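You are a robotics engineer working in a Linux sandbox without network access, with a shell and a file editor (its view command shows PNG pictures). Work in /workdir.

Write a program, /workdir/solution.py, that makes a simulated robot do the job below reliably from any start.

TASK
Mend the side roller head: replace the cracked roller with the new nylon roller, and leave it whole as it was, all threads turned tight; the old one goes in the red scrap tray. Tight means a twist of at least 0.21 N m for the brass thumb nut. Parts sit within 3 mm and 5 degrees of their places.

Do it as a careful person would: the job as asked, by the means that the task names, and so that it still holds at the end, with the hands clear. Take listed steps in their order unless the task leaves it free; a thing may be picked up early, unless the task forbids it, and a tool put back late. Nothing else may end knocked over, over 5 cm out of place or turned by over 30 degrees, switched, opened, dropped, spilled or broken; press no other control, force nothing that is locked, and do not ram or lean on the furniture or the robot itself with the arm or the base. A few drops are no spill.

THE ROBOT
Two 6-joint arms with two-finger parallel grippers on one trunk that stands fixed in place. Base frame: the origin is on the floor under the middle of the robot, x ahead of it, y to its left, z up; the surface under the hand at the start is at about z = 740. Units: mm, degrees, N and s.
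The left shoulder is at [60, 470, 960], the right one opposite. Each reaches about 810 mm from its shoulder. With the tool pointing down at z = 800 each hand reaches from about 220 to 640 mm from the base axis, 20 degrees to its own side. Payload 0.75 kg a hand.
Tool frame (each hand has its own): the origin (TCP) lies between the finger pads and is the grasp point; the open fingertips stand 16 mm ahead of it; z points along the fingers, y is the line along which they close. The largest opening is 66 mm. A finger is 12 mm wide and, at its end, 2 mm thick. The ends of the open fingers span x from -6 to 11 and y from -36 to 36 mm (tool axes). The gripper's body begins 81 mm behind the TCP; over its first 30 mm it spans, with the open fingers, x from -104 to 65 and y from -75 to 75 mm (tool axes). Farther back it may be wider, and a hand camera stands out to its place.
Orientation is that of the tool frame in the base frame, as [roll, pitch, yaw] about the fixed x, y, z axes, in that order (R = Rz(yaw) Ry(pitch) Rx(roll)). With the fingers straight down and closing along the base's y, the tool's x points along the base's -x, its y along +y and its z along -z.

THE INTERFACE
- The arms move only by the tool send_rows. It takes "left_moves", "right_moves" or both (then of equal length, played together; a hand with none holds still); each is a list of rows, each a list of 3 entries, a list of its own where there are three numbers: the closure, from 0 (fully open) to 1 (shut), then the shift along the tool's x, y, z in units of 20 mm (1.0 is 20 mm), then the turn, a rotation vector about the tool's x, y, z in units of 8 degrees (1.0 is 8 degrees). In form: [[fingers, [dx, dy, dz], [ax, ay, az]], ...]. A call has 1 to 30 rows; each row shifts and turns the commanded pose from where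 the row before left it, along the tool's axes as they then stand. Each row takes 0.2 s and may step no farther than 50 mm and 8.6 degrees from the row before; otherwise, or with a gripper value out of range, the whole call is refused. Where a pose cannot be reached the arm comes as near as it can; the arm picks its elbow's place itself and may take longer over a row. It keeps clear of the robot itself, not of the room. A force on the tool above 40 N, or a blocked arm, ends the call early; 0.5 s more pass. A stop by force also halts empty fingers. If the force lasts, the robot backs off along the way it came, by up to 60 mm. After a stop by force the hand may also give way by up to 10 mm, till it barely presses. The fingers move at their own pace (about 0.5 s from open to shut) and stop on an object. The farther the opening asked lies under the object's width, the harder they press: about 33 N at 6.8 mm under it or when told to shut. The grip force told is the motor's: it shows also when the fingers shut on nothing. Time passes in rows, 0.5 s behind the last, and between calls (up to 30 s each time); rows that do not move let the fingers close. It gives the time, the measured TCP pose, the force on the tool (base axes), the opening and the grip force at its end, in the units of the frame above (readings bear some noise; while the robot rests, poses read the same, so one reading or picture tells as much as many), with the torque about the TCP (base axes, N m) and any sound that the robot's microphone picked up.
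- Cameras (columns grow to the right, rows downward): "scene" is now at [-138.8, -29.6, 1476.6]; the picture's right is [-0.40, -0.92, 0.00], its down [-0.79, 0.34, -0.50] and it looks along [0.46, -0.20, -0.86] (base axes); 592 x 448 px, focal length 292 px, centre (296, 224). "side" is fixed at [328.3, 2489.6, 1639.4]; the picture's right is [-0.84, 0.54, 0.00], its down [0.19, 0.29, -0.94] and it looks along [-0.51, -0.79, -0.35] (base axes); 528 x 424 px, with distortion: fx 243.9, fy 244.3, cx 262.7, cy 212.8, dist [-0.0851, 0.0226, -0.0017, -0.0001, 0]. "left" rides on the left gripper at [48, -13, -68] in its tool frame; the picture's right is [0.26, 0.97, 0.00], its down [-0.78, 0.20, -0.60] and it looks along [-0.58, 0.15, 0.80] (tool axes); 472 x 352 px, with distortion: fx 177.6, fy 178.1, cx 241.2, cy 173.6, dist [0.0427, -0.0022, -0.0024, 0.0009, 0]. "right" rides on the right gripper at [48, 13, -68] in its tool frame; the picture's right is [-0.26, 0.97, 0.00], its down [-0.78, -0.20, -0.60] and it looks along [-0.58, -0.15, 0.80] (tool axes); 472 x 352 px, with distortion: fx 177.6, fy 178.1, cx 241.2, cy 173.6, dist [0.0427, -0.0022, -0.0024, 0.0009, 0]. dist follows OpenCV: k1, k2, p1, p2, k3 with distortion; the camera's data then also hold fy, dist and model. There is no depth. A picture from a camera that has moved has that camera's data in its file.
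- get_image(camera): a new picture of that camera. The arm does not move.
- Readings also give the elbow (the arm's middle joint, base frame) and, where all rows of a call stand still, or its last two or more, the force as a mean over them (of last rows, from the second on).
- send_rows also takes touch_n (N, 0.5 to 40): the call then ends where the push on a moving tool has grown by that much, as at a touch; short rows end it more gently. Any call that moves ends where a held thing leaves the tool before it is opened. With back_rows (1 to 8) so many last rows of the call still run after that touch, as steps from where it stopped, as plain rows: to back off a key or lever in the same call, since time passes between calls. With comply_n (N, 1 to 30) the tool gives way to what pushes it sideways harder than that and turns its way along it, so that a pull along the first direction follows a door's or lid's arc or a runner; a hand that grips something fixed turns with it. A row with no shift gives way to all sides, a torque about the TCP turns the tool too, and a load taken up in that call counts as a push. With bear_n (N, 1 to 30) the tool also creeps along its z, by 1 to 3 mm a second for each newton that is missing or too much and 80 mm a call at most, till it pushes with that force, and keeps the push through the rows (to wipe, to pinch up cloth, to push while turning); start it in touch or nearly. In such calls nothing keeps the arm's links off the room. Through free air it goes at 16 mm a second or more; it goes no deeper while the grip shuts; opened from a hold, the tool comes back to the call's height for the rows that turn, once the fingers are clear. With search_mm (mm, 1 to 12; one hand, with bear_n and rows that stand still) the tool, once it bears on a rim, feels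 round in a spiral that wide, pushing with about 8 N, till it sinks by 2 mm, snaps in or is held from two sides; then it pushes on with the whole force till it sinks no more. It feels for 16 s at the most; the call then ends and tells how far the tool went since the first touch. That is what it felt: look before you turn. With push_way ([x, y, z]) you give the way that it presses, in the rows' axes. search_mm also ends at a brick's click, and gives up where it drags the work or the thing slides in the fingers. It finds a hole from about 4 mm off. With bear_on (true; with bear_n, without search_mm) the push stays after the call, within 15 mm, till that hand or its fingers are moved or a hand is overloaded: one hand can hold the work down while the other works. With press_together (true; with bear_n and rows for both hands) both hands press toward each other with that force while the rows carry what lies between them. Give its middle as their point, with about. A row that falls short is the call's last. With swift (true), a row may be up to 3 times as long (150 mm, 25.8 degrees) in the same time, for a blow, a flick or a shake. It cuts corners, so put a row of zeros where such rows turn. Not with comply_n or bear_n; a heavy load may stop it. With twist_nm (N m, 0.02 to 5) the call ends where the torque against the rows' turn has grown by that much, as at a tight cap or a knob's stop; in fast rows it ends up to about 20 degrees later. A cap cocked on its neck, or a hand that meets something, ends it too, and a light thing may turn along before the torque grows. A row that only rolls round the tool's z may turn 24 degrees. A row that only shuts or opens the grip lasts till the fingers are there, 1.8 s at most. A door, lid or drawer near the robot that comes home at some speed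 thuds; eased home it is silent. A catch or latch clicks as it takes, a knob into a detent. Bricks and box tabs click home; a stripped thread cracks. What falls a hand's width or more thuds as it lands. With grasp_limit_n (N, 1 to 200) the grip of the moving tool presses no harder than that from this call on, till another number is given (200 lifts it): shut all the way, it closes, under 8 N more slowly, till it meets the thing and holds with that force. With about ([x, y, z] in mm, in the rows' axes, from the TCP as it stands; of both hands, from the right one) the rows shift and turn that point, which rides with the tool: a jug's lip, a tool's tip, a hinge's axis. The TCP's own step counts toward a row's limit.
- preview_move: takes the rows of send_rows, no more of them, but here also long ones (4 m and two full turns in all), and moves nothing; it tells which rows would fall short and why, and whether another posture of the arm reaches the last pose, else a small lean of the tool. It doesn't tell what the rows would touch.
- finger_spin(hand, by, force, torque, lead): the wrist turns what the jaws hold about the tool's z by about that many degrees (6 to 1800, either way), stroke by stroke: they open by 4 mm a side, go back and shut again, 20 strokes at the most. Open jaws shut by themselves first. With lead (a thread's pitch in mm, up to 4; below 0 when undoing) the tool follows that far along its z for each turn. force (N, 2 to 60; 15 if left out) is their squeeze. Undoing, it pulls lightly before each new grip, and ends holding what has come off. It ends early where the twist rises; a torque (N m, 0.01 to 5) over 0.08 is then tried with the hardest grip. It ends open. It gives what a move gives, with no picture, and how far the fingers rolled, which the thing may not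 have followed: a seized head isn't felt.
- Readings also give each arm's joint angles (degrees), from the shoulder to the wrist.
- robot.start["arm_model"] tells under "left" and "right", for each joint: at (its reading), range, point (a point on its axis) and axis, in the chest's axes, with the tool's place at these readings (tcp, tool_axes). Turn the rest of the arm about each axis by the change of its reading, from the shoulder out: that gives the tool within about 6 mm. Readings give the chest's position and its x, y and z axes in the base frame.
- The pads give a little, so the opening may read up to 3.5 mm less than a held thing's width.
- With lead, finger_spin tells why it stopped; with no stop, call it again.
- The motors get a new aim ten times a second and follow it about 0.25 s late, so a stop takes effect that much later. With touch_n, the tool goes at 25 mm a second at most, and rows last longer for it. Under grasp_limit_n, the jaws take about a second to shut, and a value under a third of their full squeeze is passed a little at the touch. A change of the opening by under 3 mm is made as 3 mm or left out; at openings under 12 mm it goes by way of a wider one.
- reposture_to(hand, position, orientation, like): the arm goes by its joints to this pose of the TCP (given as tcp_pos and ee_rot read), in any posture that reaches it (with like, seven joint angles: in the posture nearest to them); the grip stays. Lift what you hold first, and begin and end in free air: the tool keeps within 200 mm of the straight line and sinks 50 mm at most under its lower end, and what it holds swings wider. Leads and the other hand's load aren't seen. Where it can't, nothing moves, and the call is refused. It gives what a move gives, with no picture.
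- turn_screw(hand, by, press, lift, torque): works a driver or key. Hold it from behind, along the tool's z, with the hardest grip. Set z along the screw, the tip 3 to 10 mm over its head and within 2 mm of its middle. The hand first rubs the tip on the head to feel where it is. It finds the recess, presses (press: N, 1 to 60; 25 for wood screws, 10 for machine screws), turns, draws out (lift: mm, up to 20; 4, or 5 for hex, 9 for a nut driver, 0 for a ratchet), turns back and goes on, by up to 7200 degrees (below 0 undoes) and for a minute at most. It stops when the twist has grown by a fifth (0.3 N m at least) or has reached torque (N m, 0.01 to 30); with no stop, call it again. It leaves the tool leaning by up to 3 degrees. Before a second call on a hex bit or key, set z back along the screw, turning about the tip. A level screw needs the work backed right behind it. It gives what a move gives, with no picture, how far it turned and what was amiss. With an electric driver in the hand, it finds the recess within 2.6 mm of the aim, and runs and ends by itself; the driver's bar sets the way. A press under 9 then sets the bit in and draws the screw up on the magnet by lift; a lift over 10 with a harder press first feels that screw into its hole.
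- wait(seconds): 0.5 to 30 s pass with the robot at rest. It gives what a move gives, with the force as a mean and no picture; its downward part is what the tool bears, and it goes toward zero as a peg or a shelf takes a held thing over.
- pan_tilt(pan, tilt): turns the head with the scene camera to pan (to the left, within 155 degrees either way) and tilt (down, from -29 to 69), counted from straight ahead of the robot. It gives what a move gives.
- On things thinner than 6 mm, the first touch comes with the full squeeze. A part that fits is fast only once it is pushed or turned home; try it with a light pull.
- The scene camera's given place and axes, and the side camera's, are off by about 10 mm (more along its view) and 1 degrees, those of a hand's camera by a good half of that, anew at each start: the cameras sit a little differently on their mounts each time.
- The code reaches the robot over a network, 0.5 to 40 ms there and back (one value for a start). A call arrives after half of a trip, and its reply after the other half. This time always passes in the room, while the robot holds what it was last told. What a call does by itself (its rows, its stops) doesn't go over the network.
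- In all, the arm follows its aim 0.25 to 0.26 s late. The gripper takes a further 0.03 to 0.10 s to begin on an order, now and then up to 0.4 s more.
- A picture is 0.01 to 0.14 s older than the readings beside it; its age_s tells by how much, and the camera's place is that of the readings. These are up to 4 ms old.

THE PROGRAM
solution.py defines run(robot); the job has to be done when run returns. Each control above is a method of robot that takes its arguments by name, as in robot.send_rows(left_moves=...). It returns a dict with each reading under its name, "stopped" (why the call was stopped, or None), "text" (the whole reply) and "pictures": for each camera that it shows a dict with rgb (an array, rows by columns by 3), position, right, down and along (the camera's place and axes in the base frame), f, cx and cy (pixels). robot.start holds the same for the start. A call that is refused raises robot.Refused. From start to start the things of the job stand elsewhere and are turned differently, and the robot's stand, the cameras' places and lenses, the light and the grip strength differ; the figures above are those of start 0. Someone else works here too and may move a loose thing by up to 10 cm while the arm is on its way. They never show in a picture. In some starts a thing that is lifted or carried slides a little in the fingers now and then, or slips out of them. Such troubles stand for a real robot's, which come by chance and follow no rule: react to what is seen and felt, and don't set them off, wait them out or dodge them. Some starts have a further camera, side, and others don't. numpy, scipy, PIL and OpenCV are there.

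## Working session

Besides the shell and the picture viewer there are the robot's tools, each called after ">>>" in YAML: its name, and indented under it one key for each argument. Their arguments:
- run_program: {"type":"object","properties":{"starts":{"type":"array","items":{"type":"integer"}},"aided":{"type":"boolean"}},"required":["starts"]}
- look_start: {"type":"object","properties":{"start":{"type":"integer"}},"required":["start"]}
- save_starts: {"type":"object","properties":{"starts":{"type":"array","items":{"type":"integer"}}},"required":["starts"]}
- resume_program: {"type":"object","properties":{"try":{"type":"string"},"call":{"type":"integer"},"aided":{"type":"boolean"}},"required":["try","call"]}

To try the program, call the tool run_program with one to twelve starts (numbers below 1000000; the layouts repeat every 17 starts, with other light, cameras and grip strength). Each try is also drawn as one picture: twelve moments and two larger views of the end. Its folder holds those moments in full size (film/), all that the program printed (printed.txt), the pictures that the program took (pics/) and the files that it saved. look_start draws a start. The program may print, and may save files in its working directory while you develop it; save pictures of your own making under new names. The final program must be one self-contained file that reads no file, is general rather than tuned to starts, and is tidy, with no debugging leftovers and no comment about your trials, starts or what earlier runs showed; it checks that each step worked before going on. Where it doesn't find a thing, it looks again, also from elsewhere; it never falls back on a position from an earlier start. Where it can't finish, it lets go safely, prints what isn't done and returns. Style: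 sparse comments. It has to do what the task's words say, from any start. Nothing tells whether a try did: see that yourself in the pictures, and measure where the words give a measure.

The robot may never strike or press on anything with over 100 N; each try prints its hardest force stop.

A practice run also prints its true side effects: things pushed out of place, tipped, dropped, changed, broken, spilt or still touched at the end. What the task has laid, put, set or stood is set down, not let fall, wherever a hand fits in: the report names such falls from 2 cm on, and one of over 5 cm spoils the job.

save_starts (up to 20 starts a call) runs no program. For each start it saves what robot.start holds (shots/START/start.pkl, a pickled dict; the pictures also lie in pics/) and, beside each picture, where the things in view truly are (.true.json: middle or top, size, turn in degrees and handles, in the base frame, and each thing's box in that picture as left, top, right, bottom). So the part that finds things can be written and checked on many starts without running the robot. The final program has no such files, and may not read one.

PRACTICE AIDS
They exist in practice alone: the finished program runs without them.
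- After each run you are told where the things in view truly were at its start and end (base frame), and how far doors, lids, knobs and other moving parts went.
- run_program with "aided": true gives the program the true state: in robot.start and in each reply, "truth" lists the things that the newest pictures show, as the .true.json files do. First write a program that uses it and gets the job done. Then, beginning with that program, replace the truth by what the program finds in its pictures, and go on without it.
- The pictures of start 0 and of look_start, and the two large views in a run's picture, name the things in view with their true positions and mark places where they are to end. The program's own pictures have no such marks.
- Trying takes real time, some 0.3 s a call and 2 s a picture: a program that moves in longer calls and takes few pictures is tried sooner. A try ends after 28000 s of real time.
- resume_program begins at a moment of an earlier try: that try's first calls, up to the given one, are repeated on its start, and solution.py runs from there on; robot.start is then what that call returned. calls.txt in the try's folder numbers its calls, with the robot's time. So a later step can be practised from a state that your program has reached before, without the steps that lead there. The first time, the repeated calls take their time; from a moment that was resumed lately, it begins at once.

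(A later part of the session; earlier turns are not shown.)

```bash
cd /workdir; ls -la . dev tmp runs | head -120; cat dev/geo.py
```

```text
.:
total 36
drwxr-xr-x  8 agent agent 4096 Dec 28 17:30 .
drwxr-xr-x 22 root  root  4096 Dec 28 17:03 ..
drwxr-xr-x  2 agent agent 4096 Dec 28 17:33 dev
drwxr-xr-x  2 agent agent 4096 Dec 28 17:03 pics
drwxr-xr-x 10 agent agent 4096 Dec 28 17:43 runs
drwxr-xr-x 19 agent agent 4096 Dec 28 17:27 shots
-rw-r--r--  1 agent agent 4092 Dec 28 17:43 solution.py
drwxr-xr-x  3 agent agent 4096 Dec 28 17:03 start0
drwxr-xr-x  2 agent agent 4096 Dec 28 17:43 tmp

dev:
total 28
drwxr-xr-x 2 agent agent 4096 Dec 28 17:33 .
drwxr-xr-x 8 agent agent 4096 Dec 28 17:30 ..
-rw-r--r-- 1 agent agent 1976 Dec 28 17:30 base0.py
-rw-r--r-- 1 agent agent 8887 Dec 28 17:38 geo.py
-rw-r--r-- 1 agent agent 1068 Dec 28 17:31 sheet.py

runs:
total 40
drwxr-xr-x 10 agent agent 4096 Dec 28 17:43 .
drwxr-xr-x  8 agent agent 4096 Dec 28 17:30 ..
drwxr-xr-x  4 agent agent 4096 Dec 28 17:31 002_start0
drwxr-xr-x  4 agent agent 4096 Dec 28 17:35 003_start0
drwxr-xr-x  4 agent agent 4096 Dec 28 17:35 003_start1
drwxr-xr-x  4 agent agent 4096 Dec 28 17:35 003_start12
drwxr-xr-x  4 agent agent 4096 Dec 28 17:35 003_start13
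drwxr-xr-x  4 agent agent 4096 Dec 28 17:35 003_start14
drwxr-xr-x  4 agent agent 4096 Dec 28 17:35 003_start8
drwxr-xr-x  4 agent agent 4096 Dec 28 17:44 004_start0

tmp:
total 17048
drwxr-xr-x 2 agent agent    4096 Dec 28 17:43 .
drwxr-xr-x 8 agent agent    4096 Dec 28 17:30 ..
-rw-r--r-- 1 agent agent     456 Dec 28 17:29 a.py
-rw-r--r-- 1 agent agent     296 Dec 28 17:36 b.py
-rw-r--r-- 1 agent agent    4007 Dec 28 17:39 ba.py
-rw-r--r-- 1 agent agent    4227 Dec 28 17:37 f.py
-rw-r--r-- 1 agent agent     252 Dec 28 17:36 f0.pkl
-rw-r--r-- 1 agent agent    2237 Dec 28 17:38 f1.pkl
-rw-r--r-- 1 agent agent    1883 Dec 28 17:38 g.py
-rw-r--r-- 1 agent agent 2446111 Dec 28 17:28 h0.png
-rw-r--r-- 1 agent agent 2502020 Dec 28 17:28 h1.png
-rw-r--r-- 1 agent agent 2091355 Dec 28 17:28 h2.png
-rw-r--r-- 1 agent agent    1374 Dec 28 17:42 k.py
-rw-r--r-- 1 agent agent    2308 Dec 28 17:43 k2.py
-rw-r--r-- 1 agent agent   75707 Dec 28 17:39 poses.pkl
-rw-r--r-- 1 agent agent   76665 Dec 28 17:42 poses2.pkl
-rw-r--r-- 1 agent agent 2551644 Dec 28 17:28 sc0.png
-rw-r--r-- 1 agent agent 2484086 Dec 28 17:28 sc1.png
-rw-r--r-- 1 agent agent 1966481 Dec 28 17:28 sc2.png
-rw-r--r-- 1 agent agent 1907311 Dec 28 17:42 sheet.png
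-rw-r--r-- 1 agent agent 1289666 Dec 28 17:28 z0.png
import numpy as np, cv2
from scipy.spatial.transform import Rotation as Rot
from scipy.ndimage import map_coordinates
np.set_printoptions(precision=2,suppress=True,linewidth=200)

def frame(R=np.eye(3), p=(0,0,0)):
    T=np.eye(4); T[:3,:3]=R; T[:3,3]=p; return T
def rot(v): return Rot.from_rotvec(np.radians(np.array(v,float))).as_matrix()
def rotvec(R): return np.degrees(Rot.from_matrix(R).as_rotvec())
def inv(T): return frame(T[:3,:3].T,-T[:3,:3].T@T[:3,3])
def apply(T,P): return np.asarray(P,float)@T[:3,:3].T+T[:3,3]
def unit(v): return v/np.maximum(np.linalg.norm(v,axis=-1,keepdims=True),1e-9)
def twist(x,c=(0,0,0)):
    R=rot(x[3:]); c=np.asarray(c,float); return frame(R,c-R@c+x[:3])
def tcp(r,h): return frame(Rot.from_euler('xyz',r[h+'_ee_rot'],degrees=True).as_matrix(),r[h+'_tcp_pos'])
def campose(p):
    U,_,V=np.linalg.svd(np.column_stack([p['right'],p['down'],p['along']]))
    return frame(U@V,p['position'])

class View:
    def __init__(s,pic):
        s.rgb=pic['rgb']; s.h,s.w=s.rgb.shape[:2]
        s.f=np.array([pic['f'],pic.get('fy',pic['f'])]); s.c=np.array([pic['cx'],pic['cy']])
        s.k=np.array(pic.get('dist',np.zeros(5)),float)
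        s.img=cv2.GaussianBlur(s.rgb.astype(np.float32),(0,0),0.7)
    def distort(s,x):
        k1,k2,p1,p2,k3=s.k
        r2=np.minimum((x**2).sum(-1),6.); a,b=x[...,0],x[...,1]
        g=1+r2*(k1+r2*(k2+r2*k3))
        return np.stack([a*g+2*p1*a*b+p2*(r2+2*a*a),b*g+p1*(r2+2*b*b)+2*p2*a*b],-1)
    def pix(s,P):
        return s.distort(P[...,:2]/np.maximum(P[...,2:],1e-3))*s.f+s.c
    def rays(s,uv):
        d=(np.asarray(uv,float)-s.c)/s.f; x=d.copy()
        for _ in range(8): x=x+d-s.distort(x)
        return np.concatenate([x,np.ones(x.shape[:-1]+(1,))],-1)
    def sample(s,uv,img=None):
        img=s.img if img is None else img
        u=uv.astype(np.float32)
        if img.ndim==2: return map_coordinates(img,[u[...,1],u[...,0]],order=1,mode='nearest')
        return np.stack([map_coordinates(img[...,c],[u[...,1],u[...,0]],order=1,mode='nearest') for c in range(img.shape[2])],-1)

class Box:
    def __init__(s,lo,hi,step=3.):
        s.lo,s.hi=np.array(lo,float),np.array(hi,float); s.step=step
    def outline(s,C):
        P=[];D=[];I=[]
        for a in range(3):
            b,c=(a+1)%3,(a+2)%3
            for i in (0,1):
                for j in (0,1):
                    fb=C[b]>s.hi[b] if i else C[b]<s.lo[b]
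                    fc=C[c]>s.hi[c] if j else C[c]<s.lo[c]
                    if not(fb or fc): continue
                    n=max(1,int((s.hi[a]-s.lo[a])/s.step))
                    p=np.zeros((n,3)); p[:,a]=s.lo[a]+(np.arange(n)+.5)/n*(s.hi[a]-s.lo[a])
                    p[:,b]=(s.lo,s.hi)[i][b]; p[:,c]=(s.lo,s.hi)[j][c]
                    P.append(p); D.append(np.tile(np.eye(3)[a],(n,1))); I.append(np.full(n,a*4+i*2+j))
        return np.vstack(P),np.vstack(D),np.concatenate(I)
    def hit(s,C,d,shrink=0.):
        d=np.where(abs(d)<1e-9,1e-9,d)
        a=(s.lo+shrink-C)/d; b=(s.hi-shrink-C)/d
        t0=np.minimum(a,b).max(1); t1=np.maximum(a,b).min(1)
        return np.where((t0<t1)&(t0>0),t0,np.inf)

class Lathe:
    def __init__(s,prof,rings,step=2.):
        s.prof=np.array(prof,float); s.rings=rings; s.step=step
    def outline(s,C):
        P=[];D=[];I=[]
        for i,(r,z) in enumerate(s.rings):
            n=int(np.clip(2*np.pi*r/s.step,16,72)); a=np.arange(n)*2*np.pi/n
            P.append(np.c_[r*np.cos(a),r*np.sin(a),np.full(n,z)]); D.append(np.c_[-np.sin(a),np.cos(a),np.zeros(n)]); I.append(np.full(n,i))
        cr,ca=np.hypot(C[0],C[1]),np.arctan2(C[1],C[0])
        for i,(a,b) in enumerate(zip(s.prof[:-1],s.prof[1:])):
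            if b[1]-a[1]<.1: continue
            t=unit(b-a); co=(t[1]*a[0]-t[0]*(a[1]-C[2]))/(t[1]*cr+1e-9)
            if abs(co)>=1: continue
            n=max(1,int(np.linalg.norm(b-a)/s.step)); q=a+(np.arange(n)[:,None]+.5)/n*(b-a)
            for an in (ca+np.arccos(co),ca-np.arccos(co)):
                P.append(np.c_[q[:,0]*np.cos(an),q[:,0]*np.sin(an),q[:,1]]); D.append(np.tile([t[0]*np.cos(an),t[0]*np.sin(an),t[1]],(n,1))); I.append(np.full(n,100+i))
        return np.vstack(P),np.vstack(D),np.concatenate(I)
    def hit(s,C,d,shrink=0.):
        best=np.full(len(d),np.inf)
        dz=np.where(abs(d[:,2])<1e-6,1e-6,d[:,2])
        for a,b in zip(s.prof[:-1],s.prof[1:]):
            if b[1]-a[1]<.1: continue
            k=(b[0]-a[0])/(b[1]-a[1]); r0=a[0]-shrink+k*(C[2]-a[1])
            za,zb=max(a[1],s.prof[0,1]+shrink),min(b[1],s.prof[-1,1]-shrink)
            ta,tb=(za-C[2])/dz,(zb-C[2])/dz; t0,t1=np.minimum(ta,tb),np.maximum(ta,tb)
            A=d[:,0]**2+d[:,1]**2-(k*dz)**2; B=C[0]*d[:,0]+C[1]*d[:,1]-r0*k*dz; K=C[0]**2+C[1]**2-r0**2
            A=np.where(abs(A)<1e-12,1e-12,A)
            disc=B*B-A*K; tr=(-B-np.sqrt(np.maximum(disc,0)))/A
            t=np.where(A*t0*t0+2*B*t0+K<0,t0,np.where((disc>0)&(tr>=t0)&(tr<=t1),tr,np.inf))
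            best=np.minimum(best,np.where(t>0,t,np.inf))
        return best

def contours(view,Tc,bodies,shrink=.3):
    """bodies: list of (shape, T)."""
    C=Tc[:3,3]; out=[]
    for i,(sh,T) in enumerate(bodies):
        P,D,I=sh.outline(apply(inv(T),C))
        out.append((apply(T,P),D@T[:3,:3].T,np.full(len(P),i),I))
    P,D,B,I=[np.concatenate(x) for x in zip(*out)]
    Pc=apply(inv(Tc),P); uv=view.pix(Pc)
    ok=(Pc[:,2]>10)&(uv[:,0]>3)&(uv[:,1]>3)&(uv[:,0]<view.w-4)&(uv[:,1]<view.h-4)&(np.hypot(Pc[:,0],Pc[:,1])<2*Pc[:,2])
    P,D,B,I,uv=P[ok],D[ok],B[ok],I[ok],uv[ok]
    L=np.linalg.norm(P-C,axis=1); d=(P-C)/L[:,None]
    ok=np.ones(len(P),bool)
    for sh,T in bodies:
        ok&=sh.hit(apply(inv(T),C),d@T[:3,:3],shrink)>L-.3
    P,D,B,I,uv=P[ok],D[ok],B[ok],I[ok],uv[ok]
    t=unit(view.pix(apply(inv(Tc),P+.05*D))-uv)
    return P,np.c_[-t[:,1],t[:,0]],B,I,uv

def overlay(view,uv,scale=3,col=(0,255,0),img=None,crop=None):
    if img is None: img=cv2.resize(view.rgb,None,fx=scale,fy=scale,interpolation=cv2.INTER_CUBIC)
    for u,v in uv:
        cv2.circle(img,(int(round((u+.5)*scale-.5)),int(round((v+.5)*scale-.5))),1,col,-1)
    return img

def finger_lines(w,sg,DX=4.4):
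    A=np.array([-3.70+DX,-.07,16.]); B=np.array([6+DX,1.99,16.]); C=np.array([6+DX,0.,16.])
    a=np.array([-.372,.103,-1]); b=np.array([.197,.433,-1])
    out=np.array([(A+1.5*a,A+45*a),(B+1.5*b,B+22*b),(A+(C-A)*.15,A+(C-A)*.85)])
    out[...,1]=sg*(out[...,1]+w/2); return out
def finger_mask(v,X,w,grow=3):
    m=np.zeros((v.h,v.w),np.uint8)
    for sg in(-1,1):
        (a0,a1),(b0,b1),_=finger_lines(w,sg)
        t=np.linspace(-.035,1.7,20)[:,None]; u=np.linspace(2.6,-.075,20)[:,None]
        P=np.vstack([b0+u*(b1-b0),a0+t*(a1-a0)]); uv=v.pix(apply(inv(X),P))
        uv=np.vstack([uv,uv[-1]+3*(uv[-1]-uv[-6]),[uv[0,0]+sg*900,1500],uv[0]+8*(uv[0]-uv[6])])
        cv2.fillPoly(m,[np.clip(uv,-5000,5000).round().astype(np.int32)],1)
    return cv2.dilate(m,np.ones((2*grow+1,)*2,np.uint8))>0

def find_edges(v,uv,n,L,img=None):
    s=np.arange(-L-1.5,L+1.51,.5)
    g=v.sample(uv[:,None]+s[None,:,None]*n[:,None],img)
    d=np.linalg.norm(g[:,2:]-g[:,:-2],axis=2); s=s[1:-1]
    pk=(d[:,1:-1]>=d[:,:-2])&(d[:,1:-1]>d[:,2:])
    sc=np.where(pk,np.sqrt(d[:,1:-1])*np.exp(-.5*(s[1:-1]/L)**2),0)
    j=sc.argmax(1)+1; i=np.arange(len(j))
    a,b,c=d[i,j-1],d[i,j],d[i,j+1]
    return s[j]+.25*np.clip((a-c)/np.minimum(a-2*b+c,-1e-6),-1,1),np.where(sc.max(1)>0,b,0)
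def coarse(v,uv,n,R=24):
    g=cv2.GaussianBlur(v.img,(0,0),1.2); gx=cv2.Sobel(g,-1,1,0)/8; gy=cv2.Sobel(g,-1,0,1)/8
    o=np.arange(-R,R+1,2); sh=np.stack(np.meshgrid(o,o),-1).reshape(-1,2)
    q=np.round(uv[None]+sh[:,None]).astype(int); x=np.clip(q[...,0],0,v.w-1); y=np.clip(q[...,1],0,v.h-1)
    a=np.linalg.norm(gx[y,x]*n[None,:,:1]+gy[y,x]*n[None,:,1:],axis=2); b=np.linalg.norm(gx[y,x]*n[None,:,1:]-gy[y,x]*n[None,:,:1],axis=2)
    sc=np.clip(a-b,0,5).mean(1)
    return sh[sc.argmax()],sc.max()
def fitcam(v,Tc,bodies,mask,Ls=(8,6,4,3,2,2),do_coarse=True):
    def get(Tc):
        P,n,B,I,uv=contours(v,Tc,bodies); k=~mask[uv[:,1].astype(int),uv[:,0].astype(int)]
        return P[k],n[k],B[k],I[k],uv[k]
    if do_coarse:
        P,n,B,I,uv=get(Tc); sh,sc=coarse(v,uv[::2],n[::2]); c=uv.mean(0)
        a,b=unit(v.rays(c+sh)),unit(v.rays(c)); Tc=Tc@frame(rot(np.degrees(np.cross(a,b))))
    for L in Ls:
        P,n,B,I,uv=get(Tc); e,st=find_edges(v,uv,n,L); w0=np.clip(st/15,0,1)
        Pc=apply(inv(Tc),P)
        J=np.stack([((v.pix(apply(inv(twist(d*1e-2)),Pc))-uv)*n).sum(1)*100 for d in np.eye(6)],1)
        x=np.zeros(6)
        for it in range(8):
            r=e-J@x; w=w0/(1+(r/(L/4 if it>1 else L/2))**2)**2
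            x=np.linalg.solve(J.T@(J*w[:,None])+np.diag([.02]*3+[.3]*3)*L*L/4,J.T@(w*e))
        Tc=Tc@twist(x)
    r=e-J@x
    return Tc,dict(P=P,n=n,B=B,I=I,uv=uv+n*(J@x)[:,None],q=uv+n*e[:,None],r=r,st=st,good=float(np.mean((abs(r)<.8)&(st>5))))
```

```bash
cd /workdir; cat dev/base0.py; cat dev/sheet.py; cat solution.py | tail -60; cat tmp/k.py; cat tmp/ba.py
```

```text
import numpy as np, pickle, os, time
from scipy.spatial.transform import Rotation as Rot
np.set_printoptions(precision=2,suppress=True,linewidth=200)
LOG=[]
def pose(r,h):
    return np.array(r[h+'_tcp_pos'],float), Rot.from_euler('xyz',r[h+'_ee_rot'],degrees=True).as_matrix()
def down(yaw=0,lean=(0,0,0)):
    return Rot.from_rotvec(np.radians(lean)).as_matrix()@Rot.from_euler('z',yaw,degrees=True).as_matrix()@np.diag([-1.,1,-1])
class Bot:
    def __init__(s,robot):
        s.r=robot; s.last=robot.start; s.g={'left':0.,'right':0.}
        s.cmd={h:pose(s.last,h) for h in('left','right')}
        LOG.append(('start',{},robot.start))
    def call(s,name,**k):
        r=getattr(s.r,name)(**k)
        LOG.append((name,k,r))
        if 'left_tcp_pos' in r: s.last=r
        return r
    def rows(s,h,p,R,step=25,ang=7,hold=0):
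        p0,R0=s.cmd[h]
        rv=Rot.from_matrix(R0.T@R).as_rotvec()
        n=int(max(1,np.ceil(np.linalg.norm(p-p0)/step),np.ceil(np.degrees(np.linalg.norm(rv))/ang)))
        out=[];Rc=R0
        for i in range(n):
            out.append([s.g[h],(Rc.T@(p-p0)/n/20).tolist(),(np.degrees(rv)/n/8).tolist()])
            Rc=Rc@Rot.from_rotvec(rv/n).as_matrix()
        return out+[[s.g[h],[0,0,0],[0,0,0]]]*hold
    def go(s,h,p,R,step=25,hold=2,**k):
        p=np.array(p,float)
        rows=s.rows(h,p,R,step,hold=hold)
        for i in range(0,len(rows),30):
            r=s.call('send_rows',**{h+'_moves':rows[i:i+30]},**k)
        s.cmd[h]=(p,R)
        q,Q=pose(r,h)
        print('go',h,p,'err',q-p,np.degrees(Rot.from_matrix(Q@R.T).as_rotvec()),'F',r[h+'_ft_force'],r[h+'_moment'],r['stopped'],r['time_s'])
        return r
    def grip(s,h,g,**k):
        s.g[h]=g
        r=s.call('send_rows',**{h+'_moves':[[g,[0,0,0],[0,0,0]]]*3},**k)
        print('grip',h,g,r[h+'_width'],r[h+'_gripper_force'])
        return r
    def pic(s,h):
        return s.call('get_image',camera=h)
def save():
    pickle.dump(LOG,open('log.pkl','wb'))
import sys,pickle,numpy as np
from PIL import Image,ImageDraw
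def pics(run):
    L=pickle.load(open(f'runs/{run}/log.pkl','rb'))
    out=[];last=None
    for i,(n,k,r) in enumerate(L):
        if 'left_tcp_pos' in r: last=r
        if n=='get_image':
            for c,p in r['pictures'].items(): out.append((i,c,p,last))
    return out
def sheet(ims,name,cols=4,scale=1,labels=None):
    h,w=ims[0].shape[:2]; w=int(w*scale);h=int(h*scale)
    rows=(len(ims)+cols-1)//cols
    W=Image.new('RGB',(w*cols,h*rows))
    for j,im in enumerate(ims):
        I=Image.fromarray(im).resize((w,h),Image.BICUBIC)
        ImageDraw.Draw(I).text((3,3),str(labels[j] if labels else j),fill=(255,255,0))
        W.paste(I,((j%cols)*w,(j//cols)*h))
    W.save(name)
if __name__=='__main__':
    P=pics(sys.argv[1])
    idx=eval(sys.argv[2]) if len(sys.argv)>2 else range(len(P))
    idx=[i for i in idx if i<len(P)]
    sheet([P[i][2]['rgb'] for i in idx],'tmp/sheet.png',int(sys.argv[3]) if len(sys.argv)>3 else 4,float(sys.argv[4]) if len(sys.argv)>4 else 1,idx)
    print(len(P))
        p0,R0=s.cmd[h]
        rv=Rot.from_matrix(R0.T@R).as_rotvec()
        n=int(max(1,np.ceil(np.linalg.norm(p-p0)/step),np.ceil(np.degrees(np.linalg.norm(rv))/ang)))
        out=[];Rc=R0
        for i in range(n):
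            out.append([s.g[h],(Rc.T@(p-p0)/n/20).tolist(),(np.degrees(rv)/n/8).tolist()])
            Rc=Rc@Rot.from_rotvec(rv/n).as_matrix()
        return out+[[s.g[h],[0,0,0],[0,0,0]]]*hold
    def go(s,h,p,R,step=25,hold=2,**k):
        p=np.array(p,float)
        rows=s.rows(h,p,R,step,hold=hold)
        for i in range(0,len(rows),30):
            r=s.call('send_rows',**{h+'_moves':rows[i:i+30]},**k)
        s.cmd[h]=(p,R)
        q,Q=pose(r,h)
        print('go',h,p,'err',q-p,np.degrees(Rot.from_matrix(Q@R.T).as_rotvec()),'F',r[h+'_ft_force'],r[h+'_moment'],r['stopped'],r['time_s'])
        return r
    def grip(s,h,g,**k):
        s.g[h]=g
        r=s.call('send_rows',**{h+'_moves':[[g,[0,0,0],[0,0,0]]]*3},**k)
        print('grip',h,g,r[h+'_width'],r[h+'_gripper_force'])
        return r
    def pic(s,h):
        return s.call('get_image',camera=h)
def save():
    pickle.dump(LOG,open('log.pkl','wb'))
import sys
def run(robot):
    sys.stdout=open('out.txt','w')
    b=Bot(robot); h='right'
    def show(tag,r):
        q,Q=pose(r,h); p,R=b.cmd[h]
        print(tag,'err',q-p,np.degrees(Rot.from_matrix(Q@R.T).as_rotvec()),'F',r[h+'_ft_force'],r.get(h+'_mean force'),r['stopped'],r['time_s'],r[h+'_joint angles'])
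    try:
        b.go('left',[260,330,1000],down())
        p=np.array([340,-50,950.])
        b.call('reposture_to',hand=h,position=list(p),orientation=[180,0,180],like=b.last['right_joint angles']); b.cmd[h]=(p,down()); show('rep',b.last)
        p=p-[0,0,60]; b.go(h,p,down(),hold=0)
        for t in(.5,1,2,4): show('wait',b.call('wait',seconds=t))
        for i in range(3): show('still',b.call('send_rows',right_moves=[[0,[0,0,0],[0,0,0]]]*5))
        for d in ([0,0,1],[0,0,-1],[1,0,0],[-1,0,0]):
            for i in range(5):
                p=p+np.array(d)*2; b.go(h,p,down(),hold=0)
        # dither
        p=p-[0,0,30]; b.go(h,p,down(),hold=0)
        show('roll',b.call('send_rows',right_moves=[[0,[0,0,0],[0,0,s]] for s in(.5,-1,1,-.5)]))
        p=p+[0,0,30]; b.go(h,p,down(),hold=0)
        show('dith',b.call('send_rows',right_moves=[[0,[0,0,s],[0,0,0]] for s in(.2,-.35,.25,-.15,.05)]))
        p=p-[0,0,30]; b.go(h,p,down(),step=2,hold=0)
        b.grip(h,1)
        p=np.array([340,-150,790.]); b.go(h,p,down())
        r=b.call('send_rows',right_moves=[[1,[0,0,.15],[0,0,0]]]*20,touch_n=3); show('touch',r); print(r['text'][:200]); print({k:v for k,v in r.items() if k not in robot.start})
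        show('still',b.call('send_rows',right_moves=[[1,[0,0,0],[0,0,0]]]*5))
        show('up30',b.call('send_rows',right_moves=[[1,[0,0,-.5],[0,0,0]]]*3))
        show('still',b.call('send_rows',right_moves=[[1,[0,0,0],[0,0,0]]]*5))
        r=b.call('send_rows',right_moves=[[1,[0,0,0],[0,0,0]]]*20,bear_n=5); show('bear',r); print({k:v for k,v in r.items() if k not in robot.start})
        show('still',b.call('send_rows',right_moves=[[1,[0,0,0],[0,0,0]]]*5))
        show('up30',b.call('send_rows',right_moves=[[1,[0,0,-.5],[0,0,0]]]*3))
    finally:
        save(); sys.stdout.flush()
import sys; sys.path.insert(0,'dev'); sys.path.insert(0,'tmp')
from geo import *; from sheet import *
from scipy.optimize import least_squares
d,out=pickle.load(open('tmp/poses2.pkl','rb'))
JI=[0,1,3,4,5,6]
def fk(am,q,full=False):
    T=frame(p=(0,0,960)); ax=[];pt=[]
    for i in JI:
        a=unit(np.array(am['axis'][i])); p=np.array(am['point'][i])
        ax.append(T[:3,:3]@a); pt.append(apply(T,p))
        T=T@twist(np.r_[0,0,0,a*(q[i]-am['at'][i])],p)
    U,_,V=np.linalg.svd(np.array(am['tool_axes']).T)
    T=T@frame(U@V,am['tcp'])
    return (T,np.array(ax),np.array(pt)) if full else T
AM={s:pickle.load(open(f'shots/{s}/start.pkl','rb'))['arm_model'] for s in (0,1,8,12,13,14)}
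if __name__=='__main__':
  E=[]
  for o in out:
    T=fk(AM[o['s']][o['h']],o['q']); E.append(np.r_[T[:3,3]-o['T'][:3,3],rotvec(T[:3,:3]@o['T'][:3,:3].T)])
  print(np.mean(E,0),np.std(E,0),np.abs(E).max(0))
  for s in (0,1,8,12,13,14):
   for h in('right','left'):
    print(s,h)
    for o in out:
        if o['s']==s and o['h']==h and o['good']>.72:
            E=o['Tc']@inv(o['X']); T,ax,pt=fk(AM[s][h],o['q'],True)
            J=np.vstack([np.radians(np.cross(ax,T[:3,3]-pt)).T,ax.T])
            e=np.r_[E[:3,3]-T[:3,3],rotvec(E[:3,:3]@T[:3,:3].T)]
            if s in(0,12,13): print('  ',o['i']%18,np.round(np.array(o['q'])[JI]),e,np.linalg.solve(J,e),round(o['good'],2))
import sys; sys.path.insert(0,'dev'); sys.path.insert(0,'tmp')
from geo import *; from sheet import *
from scipy.spatial import cKDTree
ZS=[0,3,7,11,15,20,25,30,35,40]
D0=dict(bx=40,by=130,bz=20,hub=7,hubz=4,nr=15,nb=3.5,s1=18,sz=14,s2=23,st=28,ax=14,ay=110,az0=93,az1=105,nt=16)
for z,r in zip(ZS,[24,26,28,28,27,25.5,23,21,20,20]): D0[f'n{z}']=r
def model(d,H):
    base=Box([-d['bx'],-d['by'],0],[d['bx'],d['by'],d['bz']]); bar=Box([-d['ax'],-d['ay'],d['az0']],[d['ax'],d['ay'],d['az1']])
    nut=Lathe([(d['hub'],0),(d['hub'],d['hubz']),(d['nr'],d['hubz']),(d['nr'],d['nt'])],[(d['nr'],d['hubz']),(d['nr'],d['nt']),(d['nb'],d['nt'])])
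    steel=Lathe([(d['s1'],0),(d['s1'],d['sz']),(d['s2'],d['sz']),(d['s2'],d['st'])],[(d['s1'],0),(d['s2'],d['sz']),(d['s2'],d['st'])])
    pr=[(d[f'n{z}'],z) for z in ZS]
    ny=Lathe(pr,pr[:5]+[pr[-1]])
    return [(base,H),(bar,H)]+[(nut,H@frame(p=(0,y,105))) for y in(-85,85)]+[(steel,H@frame(p=(0,y,64))) for y in(-85,0,85)]+[(ny,H@frame(p=(0,y,24))) for y in(-85,0,85)]
_o=Lathe.outline
def outline(s,C):
    P,D,I=_o(s,C)
    if len(s.prof)>8:   # smooth: rings only where they are silhouettes
        keep=np.ones(len(P),bool)
        for i in range(1,5):
            k=I==i; rad=unit(P[k]*[1,1,0]); f=[]
            for a,b in((s.prof[i-1],s.prof[i]),(s.prof[i],s.prof[i+1])):
                t=b-a; f.append(((rad*t[1]+[0,0,-t[0]])*(C-P[k])).sum(1)>0)
            keep[k]=f[0]!=f[1]
        return P[keep],D[keep],I[keep]
    return P,D,I
Lathe.outline=outline
if __name__=='__main__':
  out=pickle.load(open('tmp/poses.pkl','rb')); PP={s:pics(f'003_start{s}') for s in (0,1,8,12,13,14)}
  for o in out: o['v']=View(PP[o['s']][o['i']][2]); o['mask']=finger_mask(o['v'],o['X'],66)
  d=dict(D0); keys=[k for k in d if k not in('az1',)]
  for it,Ls in enumerate([(5,4,3),(5,4,3,3),(4,3,2.5),(3,2),(2,2),(2,)]):
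    # restart poor ones from the best neighbour's error
    if it in(1,2,3):
      for o in out:
        best=max([p for p in out if p['s']==o['s'] and p['h']==o['h']],key=lambda p:p['good'])
        if o['good']<best['good']-.12:
            E=best['Tc']@inv(best['X']); T=o['T'].copy(); T[:3,3]+=E[:3,3]-best['T'][:3,3]; T[:3,:3]=E[:3,:3]@best['T'][:3,:3].T@T[:3,:3]
            Tc,info=fitcam(o['v'],T@o['X'],model(d,o['H']),o['mask'],(6,4,3,2,2),False)
            if info['good']>o['good']: o['Tc']=Tc
    A=np.zeros((len(keys),)*2); b=np.zeros(len(keys))
    for o in out:
        v=o['v']; o['Tc'],info=fitcam(v,o['Tc'],model(d,o['H']),o['mask'],Ls,False); o['good']=info['good']; o['info']=info
        if info['good']<.45 or (o['i']%18 not in(4,5,7,11,13,14,16,17)): continue
        Tc=o['Tc']; P,n,B,I,uv=contours(v,Tc,model(d,o['H'])); k=~o['mask'][uv[:,1].astype(int),uv[:,0].astype(int)]; P,n,B,I,uv=P[k],n[k],B[k],I[k],uv[k]
        L=Ls[-1]+1; e,st=find_edges(v,uv,n,L); w=np.clip(st/15,0,1)/(1+(e/(L/2.5))**2)**2
        Pc=apply(inv(Tc),P); J=[((v.pix(apply(inv(twist(x*1e-2)),Pc))-uv)*n).sum(1)*100 for x in np.eye(6)]
        for k in keys:
            dd=dict(d); dd[k]+=.01; C=Tc[:3,3]; Q=[];K=[]
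            for bi,(sh,T) in enumerate(model(dd,o['H'])):
                p,_,ii=sh.outline(apply(inv(T),C)); Q.append(np.c_[apply(T,p),ii*10+bi*5000])
            Q=np.vstack(Q); ds,j=cKDTree(Q).query(np.c_[P,I*10+B*5000])
            J.append(np.where(ds<.05,((v.pix(apply(inv(Tc),Q[j,:3]))-uv)*n).sum(1)*100,0))
        J=np.array(J).T; Hs=J.T@(J*w[:,None]); g=J.T@(w*e); K=Hs[6:,:6]@np.linalg.inv(Hs[:6,:6]+1e-3*np.eye(6))
        A+=Hs[6:,6:]-K@Hs[:6,6:]; b+=g[6:]-K@g[:6]
    x=np.linalg.solve(A+np.eye(len(keys))*5,b)
    for k,a in zip(keys,x): d[k]+=a*1.3
    print(it,np.mean([o['good'] for o in out]).round(3),{k:round(float(a),1) for k,a in d.items()},flush=True)
  ims=[overlay(o['v'],o['info']['uv'],3)[:660,350:1300] for o in out if (o['s'],o['i']) in((12,14),(12,16),(14,32),(14,11))]
  sheet(ims,'tmp/sheet.png',2,1)
  for o in out: del o['v'],o['mask'],o['info']
  pickle.dump((d,out),open('tmp/poses2.pkl','wb'))
```

```bash
cd /workdir; python3 dev/sheet.py 003_start12 "[0,1,2,3,4,5,7,11,13,14,16,17]" 4 1; cat tmp/f.py; cat tmp/k2.py; ls shots/0 shots/0/pics; cat shots/0/pics/*right*.true.json | head -c 3000
```

```text
36
import sys; sys.path.insert(0,'dev')
from geo import *; from sheet import *
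from scipy.optimize import least_squares
from scipy import ndimage as ndi
data=[]
def lines(v):
    g=v.img.mean(2); bg=np.median(g[70:110,200:330]); fg=np.percentile(g[250:,:],20)
    m=(g<(bg*.3+fg*.7)+8); m[:100]=0
    m=cv2.morphologyEx(m.astype(np.uint8),cv2.MORPH_OPEN,np.ones((2,2)))
    out={}
    lab,n=ndi.label(m[:260])
    big=np.argsort(-ndi.sum(m[:260],lab,range(1,n+1)))[:2]+1
    big=sorted(big,key=lambda i:np.nonzero(lab==i)[1].mean())
    for sg,i in zip((-1,1),big):
        ys,xs=np.nonzero(lab==i); sc=ys+sg*xs*0.9; j=np.argmin(sc); out[sg]=np.array([xs[j],ys[j]],float)
    return out
for s in (0,1,8,12,13,14):
    P=pics(f'003_start{s}')
    for h,o in (('right',0),('left',18)):
        X0=inv(tcp(P[o][3],h))@campose(P[o][2])
        V=[(View(P[o+i][2]),P[o+i][3][h+'_width']) for i in range(4)]
        data.append([s,h,X0,V,[lines(v) for v,w in V]])
def segs(m,w,sg):
    ax,ay,a1,a2,bx,by,d2x,d2y,cx,cy=m
    A=np.array([ax,ay,16.]); B=np.array([bx,by,16.]); C=np.array([cx,cy,16.])
    out=np.array([(A+np.array([a1,a2,-1])*1.5,A+np.array([a1,a2,-1])*45),(B+np.array([d2x,d2y,-1])*1.5,B+np.array([d2x,d2y,-1])*22),(A+(C-A)*.15,A+(C-A)*.85)])
    out[...,1]=sg*(out[...,1]+w/2); return out
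m0=np.array([-4.,0,-.2,.03,6,1,.2,.39,6,0])
def edges(v,X,m,w,sg,L):
    out=[]
    for k,(p,q) in enumerate(segs(m,w,sg)):
        t=np.linspace(0,1,(40,25,8)[k])[:,None]; uv=v.pix(apply(inv(X),p+t*(q-p)))
        d=unit(uv[-1]-uv[0]); n=np.array([-d[1],d[0]])*sg*(1,-1,-1)[k]
        ok=(uv[:,0]>5)&(uv[:,0]<466)&(uv[:,1]<345); uv=uv[ok]
        s=np.arange(-L,L+.01,.25); g=v.sample(uv[:,None]+s[None,:,None]*n).mean(2)
        gr=(g[:,4:]-g[:,:-4]); sc=gr/(g[:,:-4]+20)
        j=np.clip(sc.argmax(1),5,gr.shape[1]-6)
        off=[]
        for i,jj in enumerate(j):
            ww=np.maximum(gr[i,jj-5:jj+8],0)**3+1e-9; off.append((s[2:-2][jj-5:jj+8]*ww).sum()/ww.sum())
        out.append(uv+np.array(off)[:,None]*n)
    return out
xs=[]
for s,h,X0,V,tips in data:
    def res(x):
        X=X0@twist(x); r=[]
        for (v,w),t in zip(V[:3],tips):
            for sg in (-1,1): r+=list(v.pix(apply(inv(X),[6,sg*(w/2+.5),16]))-t[sg])
        return np.r_[r,x[3:]/.3,x[:3]/10]
    x=least_squares(res,np.zeros(6),loss='soft_l1').x; xs.append(x); print(s,h,x,abs(res(x)).max().round(1))
xs=np.array(xs); m=m0
for L in (22,14,8,4,3,3):
    obs=[]
    for i,(s,h,X0,V,tips) in enumerate(data):
        for v,w in V:
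            for sg in(-1,1):
                for k,q in enumerate(edges(v,X0@twist(xs[i]),m,w,sg,L if L<8 or 1 else 6)):
                    if k==2 and L>8: continue
                    obs.append((i,w,sg,k,v.rays(q)))
    def res(z,sep=False):
        m=z[:10]; x=z[10:].reshape(-1,6); Xi=[inv(d[2]@twist(a)) for d,a in zip(data,x)]; r=[]
        for i,w,sg,k,ray in obs:
            p,q=apply(Xi[i],segs(m,w,sg)[k]); n=np.cross(p,q); r.append(177*ray@n/np.hypot(n[0],n[1]))
        if sep: return r
        if L>8:
            for i,(s,h,X0,V,tips) in enumerate(data):
                for (v,w),t in zip(V[:3],tips):
                    for sg in (-1,1): r.append(5*(v.pix(apply(Xi[i],[6,sg*(w/2+.5),16]))-t[sg]))
            r.append((m-m0)*[3,3,3,3,3,3,3,3,3,3])
        return np.r_[np.concatenate(r),x[:,3:].ravel()*.3,x[:,:3].ravel()/30,(m[4]-6)*10,(m[8]-m[4])*10]
    z=least_squares(res,np.r_[m,xs.ravel()],loss='cauchy',f_scale=max(.3,L/8),max_nfev=12).x
    m=z[:10]; xs=z[10:].reshape(-1,6); r=res(z); print(L,np.round(m,3).tolist(),np.median(abs(r)))
print(xs, xs.mean(0))
r=res(z,True)
for k in range(3):
  for sg in(-1,1): print(k,sg,[round(float(np.median(np.concatenate([a for a,o in zip(r,obs) if o[3]==k and o[2]==sg and abs(o[1]-w)<2 and data[o[0]][1]==h]))),2) for h in('left','right') for w in(66,50,33,18)])
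pickle.dump((m,{(d[0],d[1]):d[2]@twist(x) for d,x in zip(data,xs)}),open('tmp/f1.pkl','wb'))
ims=[]
for i in (0,3,6,7):
    for v,w in (data[i][3][0],data[i][3][2]):
        X=data[i][2]@twist(xs[i]); t=np.linspace(0,1,30)[:,None]
        ims.append(overlay(v,np.vstack([v.pix(apply(inv(X),p+t*(q-p))) for sg in(-1,1) for p,q in segs(m,w,sg)]),2))
sheet(ims,'tmp/sheet.png',4,.52)
import sys; sys.path.insert(0,'dev'); sys.path.insert(0,'tmp')
from k import *
good=[o for o in out if o['good']>.74]
PP={s:pics(f'003_start{s}') for s in (0,1,8,12,13,14)}
arms=sorted({(o['s'],o['h']) for o in good})
# nominal camera in tool
NOM={h:np.mean([inv(o['T'])@campose(PP[o['s']][o['i']][2]) for o in out if o['h']==h],0) for h in('left','right')}
for h in NOM: print(h,np.round(NOM[h],4).tolist())
for o in good:
    o['Tr']=campose(PP[o['s']][o['i']][2])@np.linalg.inv(NOM[o['h']])
    T,ax,pt=fk(AM[o['s']][o['h']],o['q'],True); T=o['Tr']
    o['J']=np.vstack([np.radians(np.cross(ax,T[:3,3]-pt)).T,ax.T])
    E=o['Tc']@inv(o['X']); o['e']=np.r_[E[:3,3]-T[:3,3],rotvec(E[:3,:3]@T[:3,:3].T)]
    R=T[:3,:3]; o['G']=np.block([[R,np.zeros((3,3))],[np.zeros((3,3)),R]])
    # gravity torques: masses at the elbow, forearm, wrist, hand
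    ms=[(1,(pt[1]+pt[2])/2,.8),(2,(pt[2]+pt[4])/2,.75),(4,pt[5],.8)]
    o['tau']=np.array([sum(ax[j]@np.cross(c-pt[j],[0,0,-9.8e-3*m]) for k,c,m in ms if k>=j) for j in range(6)])
W=np.array([1,1,1,3,3,3.])
def run(name,gauge=True,grav=False,base=False,own=False):
    na=6+6*base+6*own; ng=6+4*grav; A=[];b=[]
    for o in good:
        a=np.zeros((6,ng+na*len(arms))); i=ng+na*arms.index((o['s'],o['h']))
        if gauge: a[:,:6]=o['G']
        if grav: a[:,6:10]=(o['J']*o['tau'])[:,1:5]
        a[:,i:i+6]=o['J']
        if base:
            r=o['Tr'][:3,3]-[60,470 if o['h']=='left' else -470,900]
            a[:3,i+6:i+9]=np.eye(3); a[3:,i+9:i+12]=np.eye(3); a[:3,i+9:i+12]=np.radians(np.cross(np.eye(3),r)).T
        if own: a[:,i+na-6:i+na]=o['G']
        A.append(a*W[:,None]); b.append(o['e']*W)
    A=np.vstack(A); b=np.concatenate(b); w=np.ones(len(b))
    pr=np.r_[np.full(ng,.01),np.tile(np.r_[[.05]*6,[.02]*3*base,[.3]*3*base,[.3]*3*own,[3]*3*own],len(arms))]
    for _ in range(6):
        x=np.linalg.solve(A.T@(A*w[:,None])+np.diag(pr),A.T@(w*b)); r=b-A@x; w=1/(1+(r/1)**2)
    r=r.reshape(-1,6)/W
    print(name,'global',x[:ng],'res',1.48*np.median(abs(r),0)); return x[ng:].reshape(len(arms),-1),r
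run('off',False); x,r=run('off+gauge'); x,r=run('+grav',grav=True); print(x)
x,r=run('+base',grav=True,base=True); 
x,r=run('+own',grav=True,own=True); print(x); print(arms)
for o,a in zip(good,r):
    if o['s']==12: print(o['h'],o['i']%18,a)
shots/0:
pics
start.pkl

shots/0/pics:
000_left.json
000_left.png
000_left.true.json
000_right.json
000_right.png
000_right.true.json
000_scene.json
000_scene.png
000_scene.true.json
000_side.json
000_side.png
000_side.true.json
{"time_s": 0.0, "things": [{"name": "nylon roller", "centre": [450.0, 65.0, 784.0], "size": [56.0, 56.0, 40.0], "yaw": -90.0, "tilt": 0, "foot_top_z": [764.0, 804.0], "box": [438, 13, 498, 50]}, {"name": "steel roller", "centre": [450.0, 65.0, 818.0], "size": [46.0, 46.0, 28.0], "yaw": -90.0, "tilt": 0, "foot_top_z": [804.0, 832.0], "box": [481, 26, 497, 41]}, {"name": "nylon roller", "centre": [344.0, 52.0, 760.0], "size": [56.0, 56.0, 40.0], "yaw": 110.0, "tilt": 0, "foot_top_z": [740.0, 780.0]}, {"name": "steel roller", "centre": [450.0, -20.0, 818.0], "size": [46.0, 46.0, 28.0], "yaw": -90.0, "tilt": 0, "foot_top_z": [804.0, 832.0], "box": [395, 44, 455, 93]}, {"name": "nylon roller", "centre": [450.0, -105.0, 784.0], "size": [56.0, 56.0, 40.0], "yaw": -90.0, "tilt": 0, "foot_top_z": [764.0, 804.0], "box": [306, 63, 347, 107]}, {"name": "steel roller", "centre": [450.0, -105.0, 818.0], "size": [46.0, 46.0, 28.0], "yaw": -90.0, "tilt": 0, "foot_top_z": [804.0, 832.0], "box": [323, 71, 365, 114]}, {"name": "tie bar", "centre": [450.0, -20.0, 839.0], "size": [220.0, 28.0, 12.0], "yaw": -90.0, "tilt": 0, "foot_top_z": [833.0, 845.0], "box": [326, 36, 497, 114]}, {"name": "brass thumb nut", "centre": [450.0, 65.0, 853.0], "size": [30.0, 30.0, 16.0], "yaw": -90.0, "tilt": 0, "foot_top_z": [845.0, 861.0]}, {"name":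 "brass thumb nut", "centre": [450.0, -105.0, 853.0], "size": [30.0, 30.0, 16.0], "yaw": -90.0, "tilt": 0, "foot_top_z": [845.0, 861.0], "box": [340, 81, 376, 114]}, {"name": "cracked roller", "centre": [450.0, -20.0, 784.0], "size": [56.0, 56.0, 40.0], "yaw": -90.0, "tilt": 0, "foot_top_z": [764.0, 804.0], "box": [366, 40, 420, 77]}, {"name": "former scrap", "top": [465.0, -295.0, 744.0], "size": [134.0, 114.0], "yaw": -90.0}, {"name": "red scrap tray", "centre": [465.0, -295.0, 755.0], "size": [140.0, 120.0, 30.0], "yaw": -90.0, "tilt": 0, "foot_top_z": [740.0, 770.0], "box": [160, 77, 258, 165]}, {"name": "roller leaflet", "centre": [774.0, -105.0, 873.0], "size": [420.0, 193.0, 265.0], "yaw": -80.0, "tilt": 0, "foot_top_z": [740.0, 1005.0], "box": [235, 180, 498, 364]}]}
```

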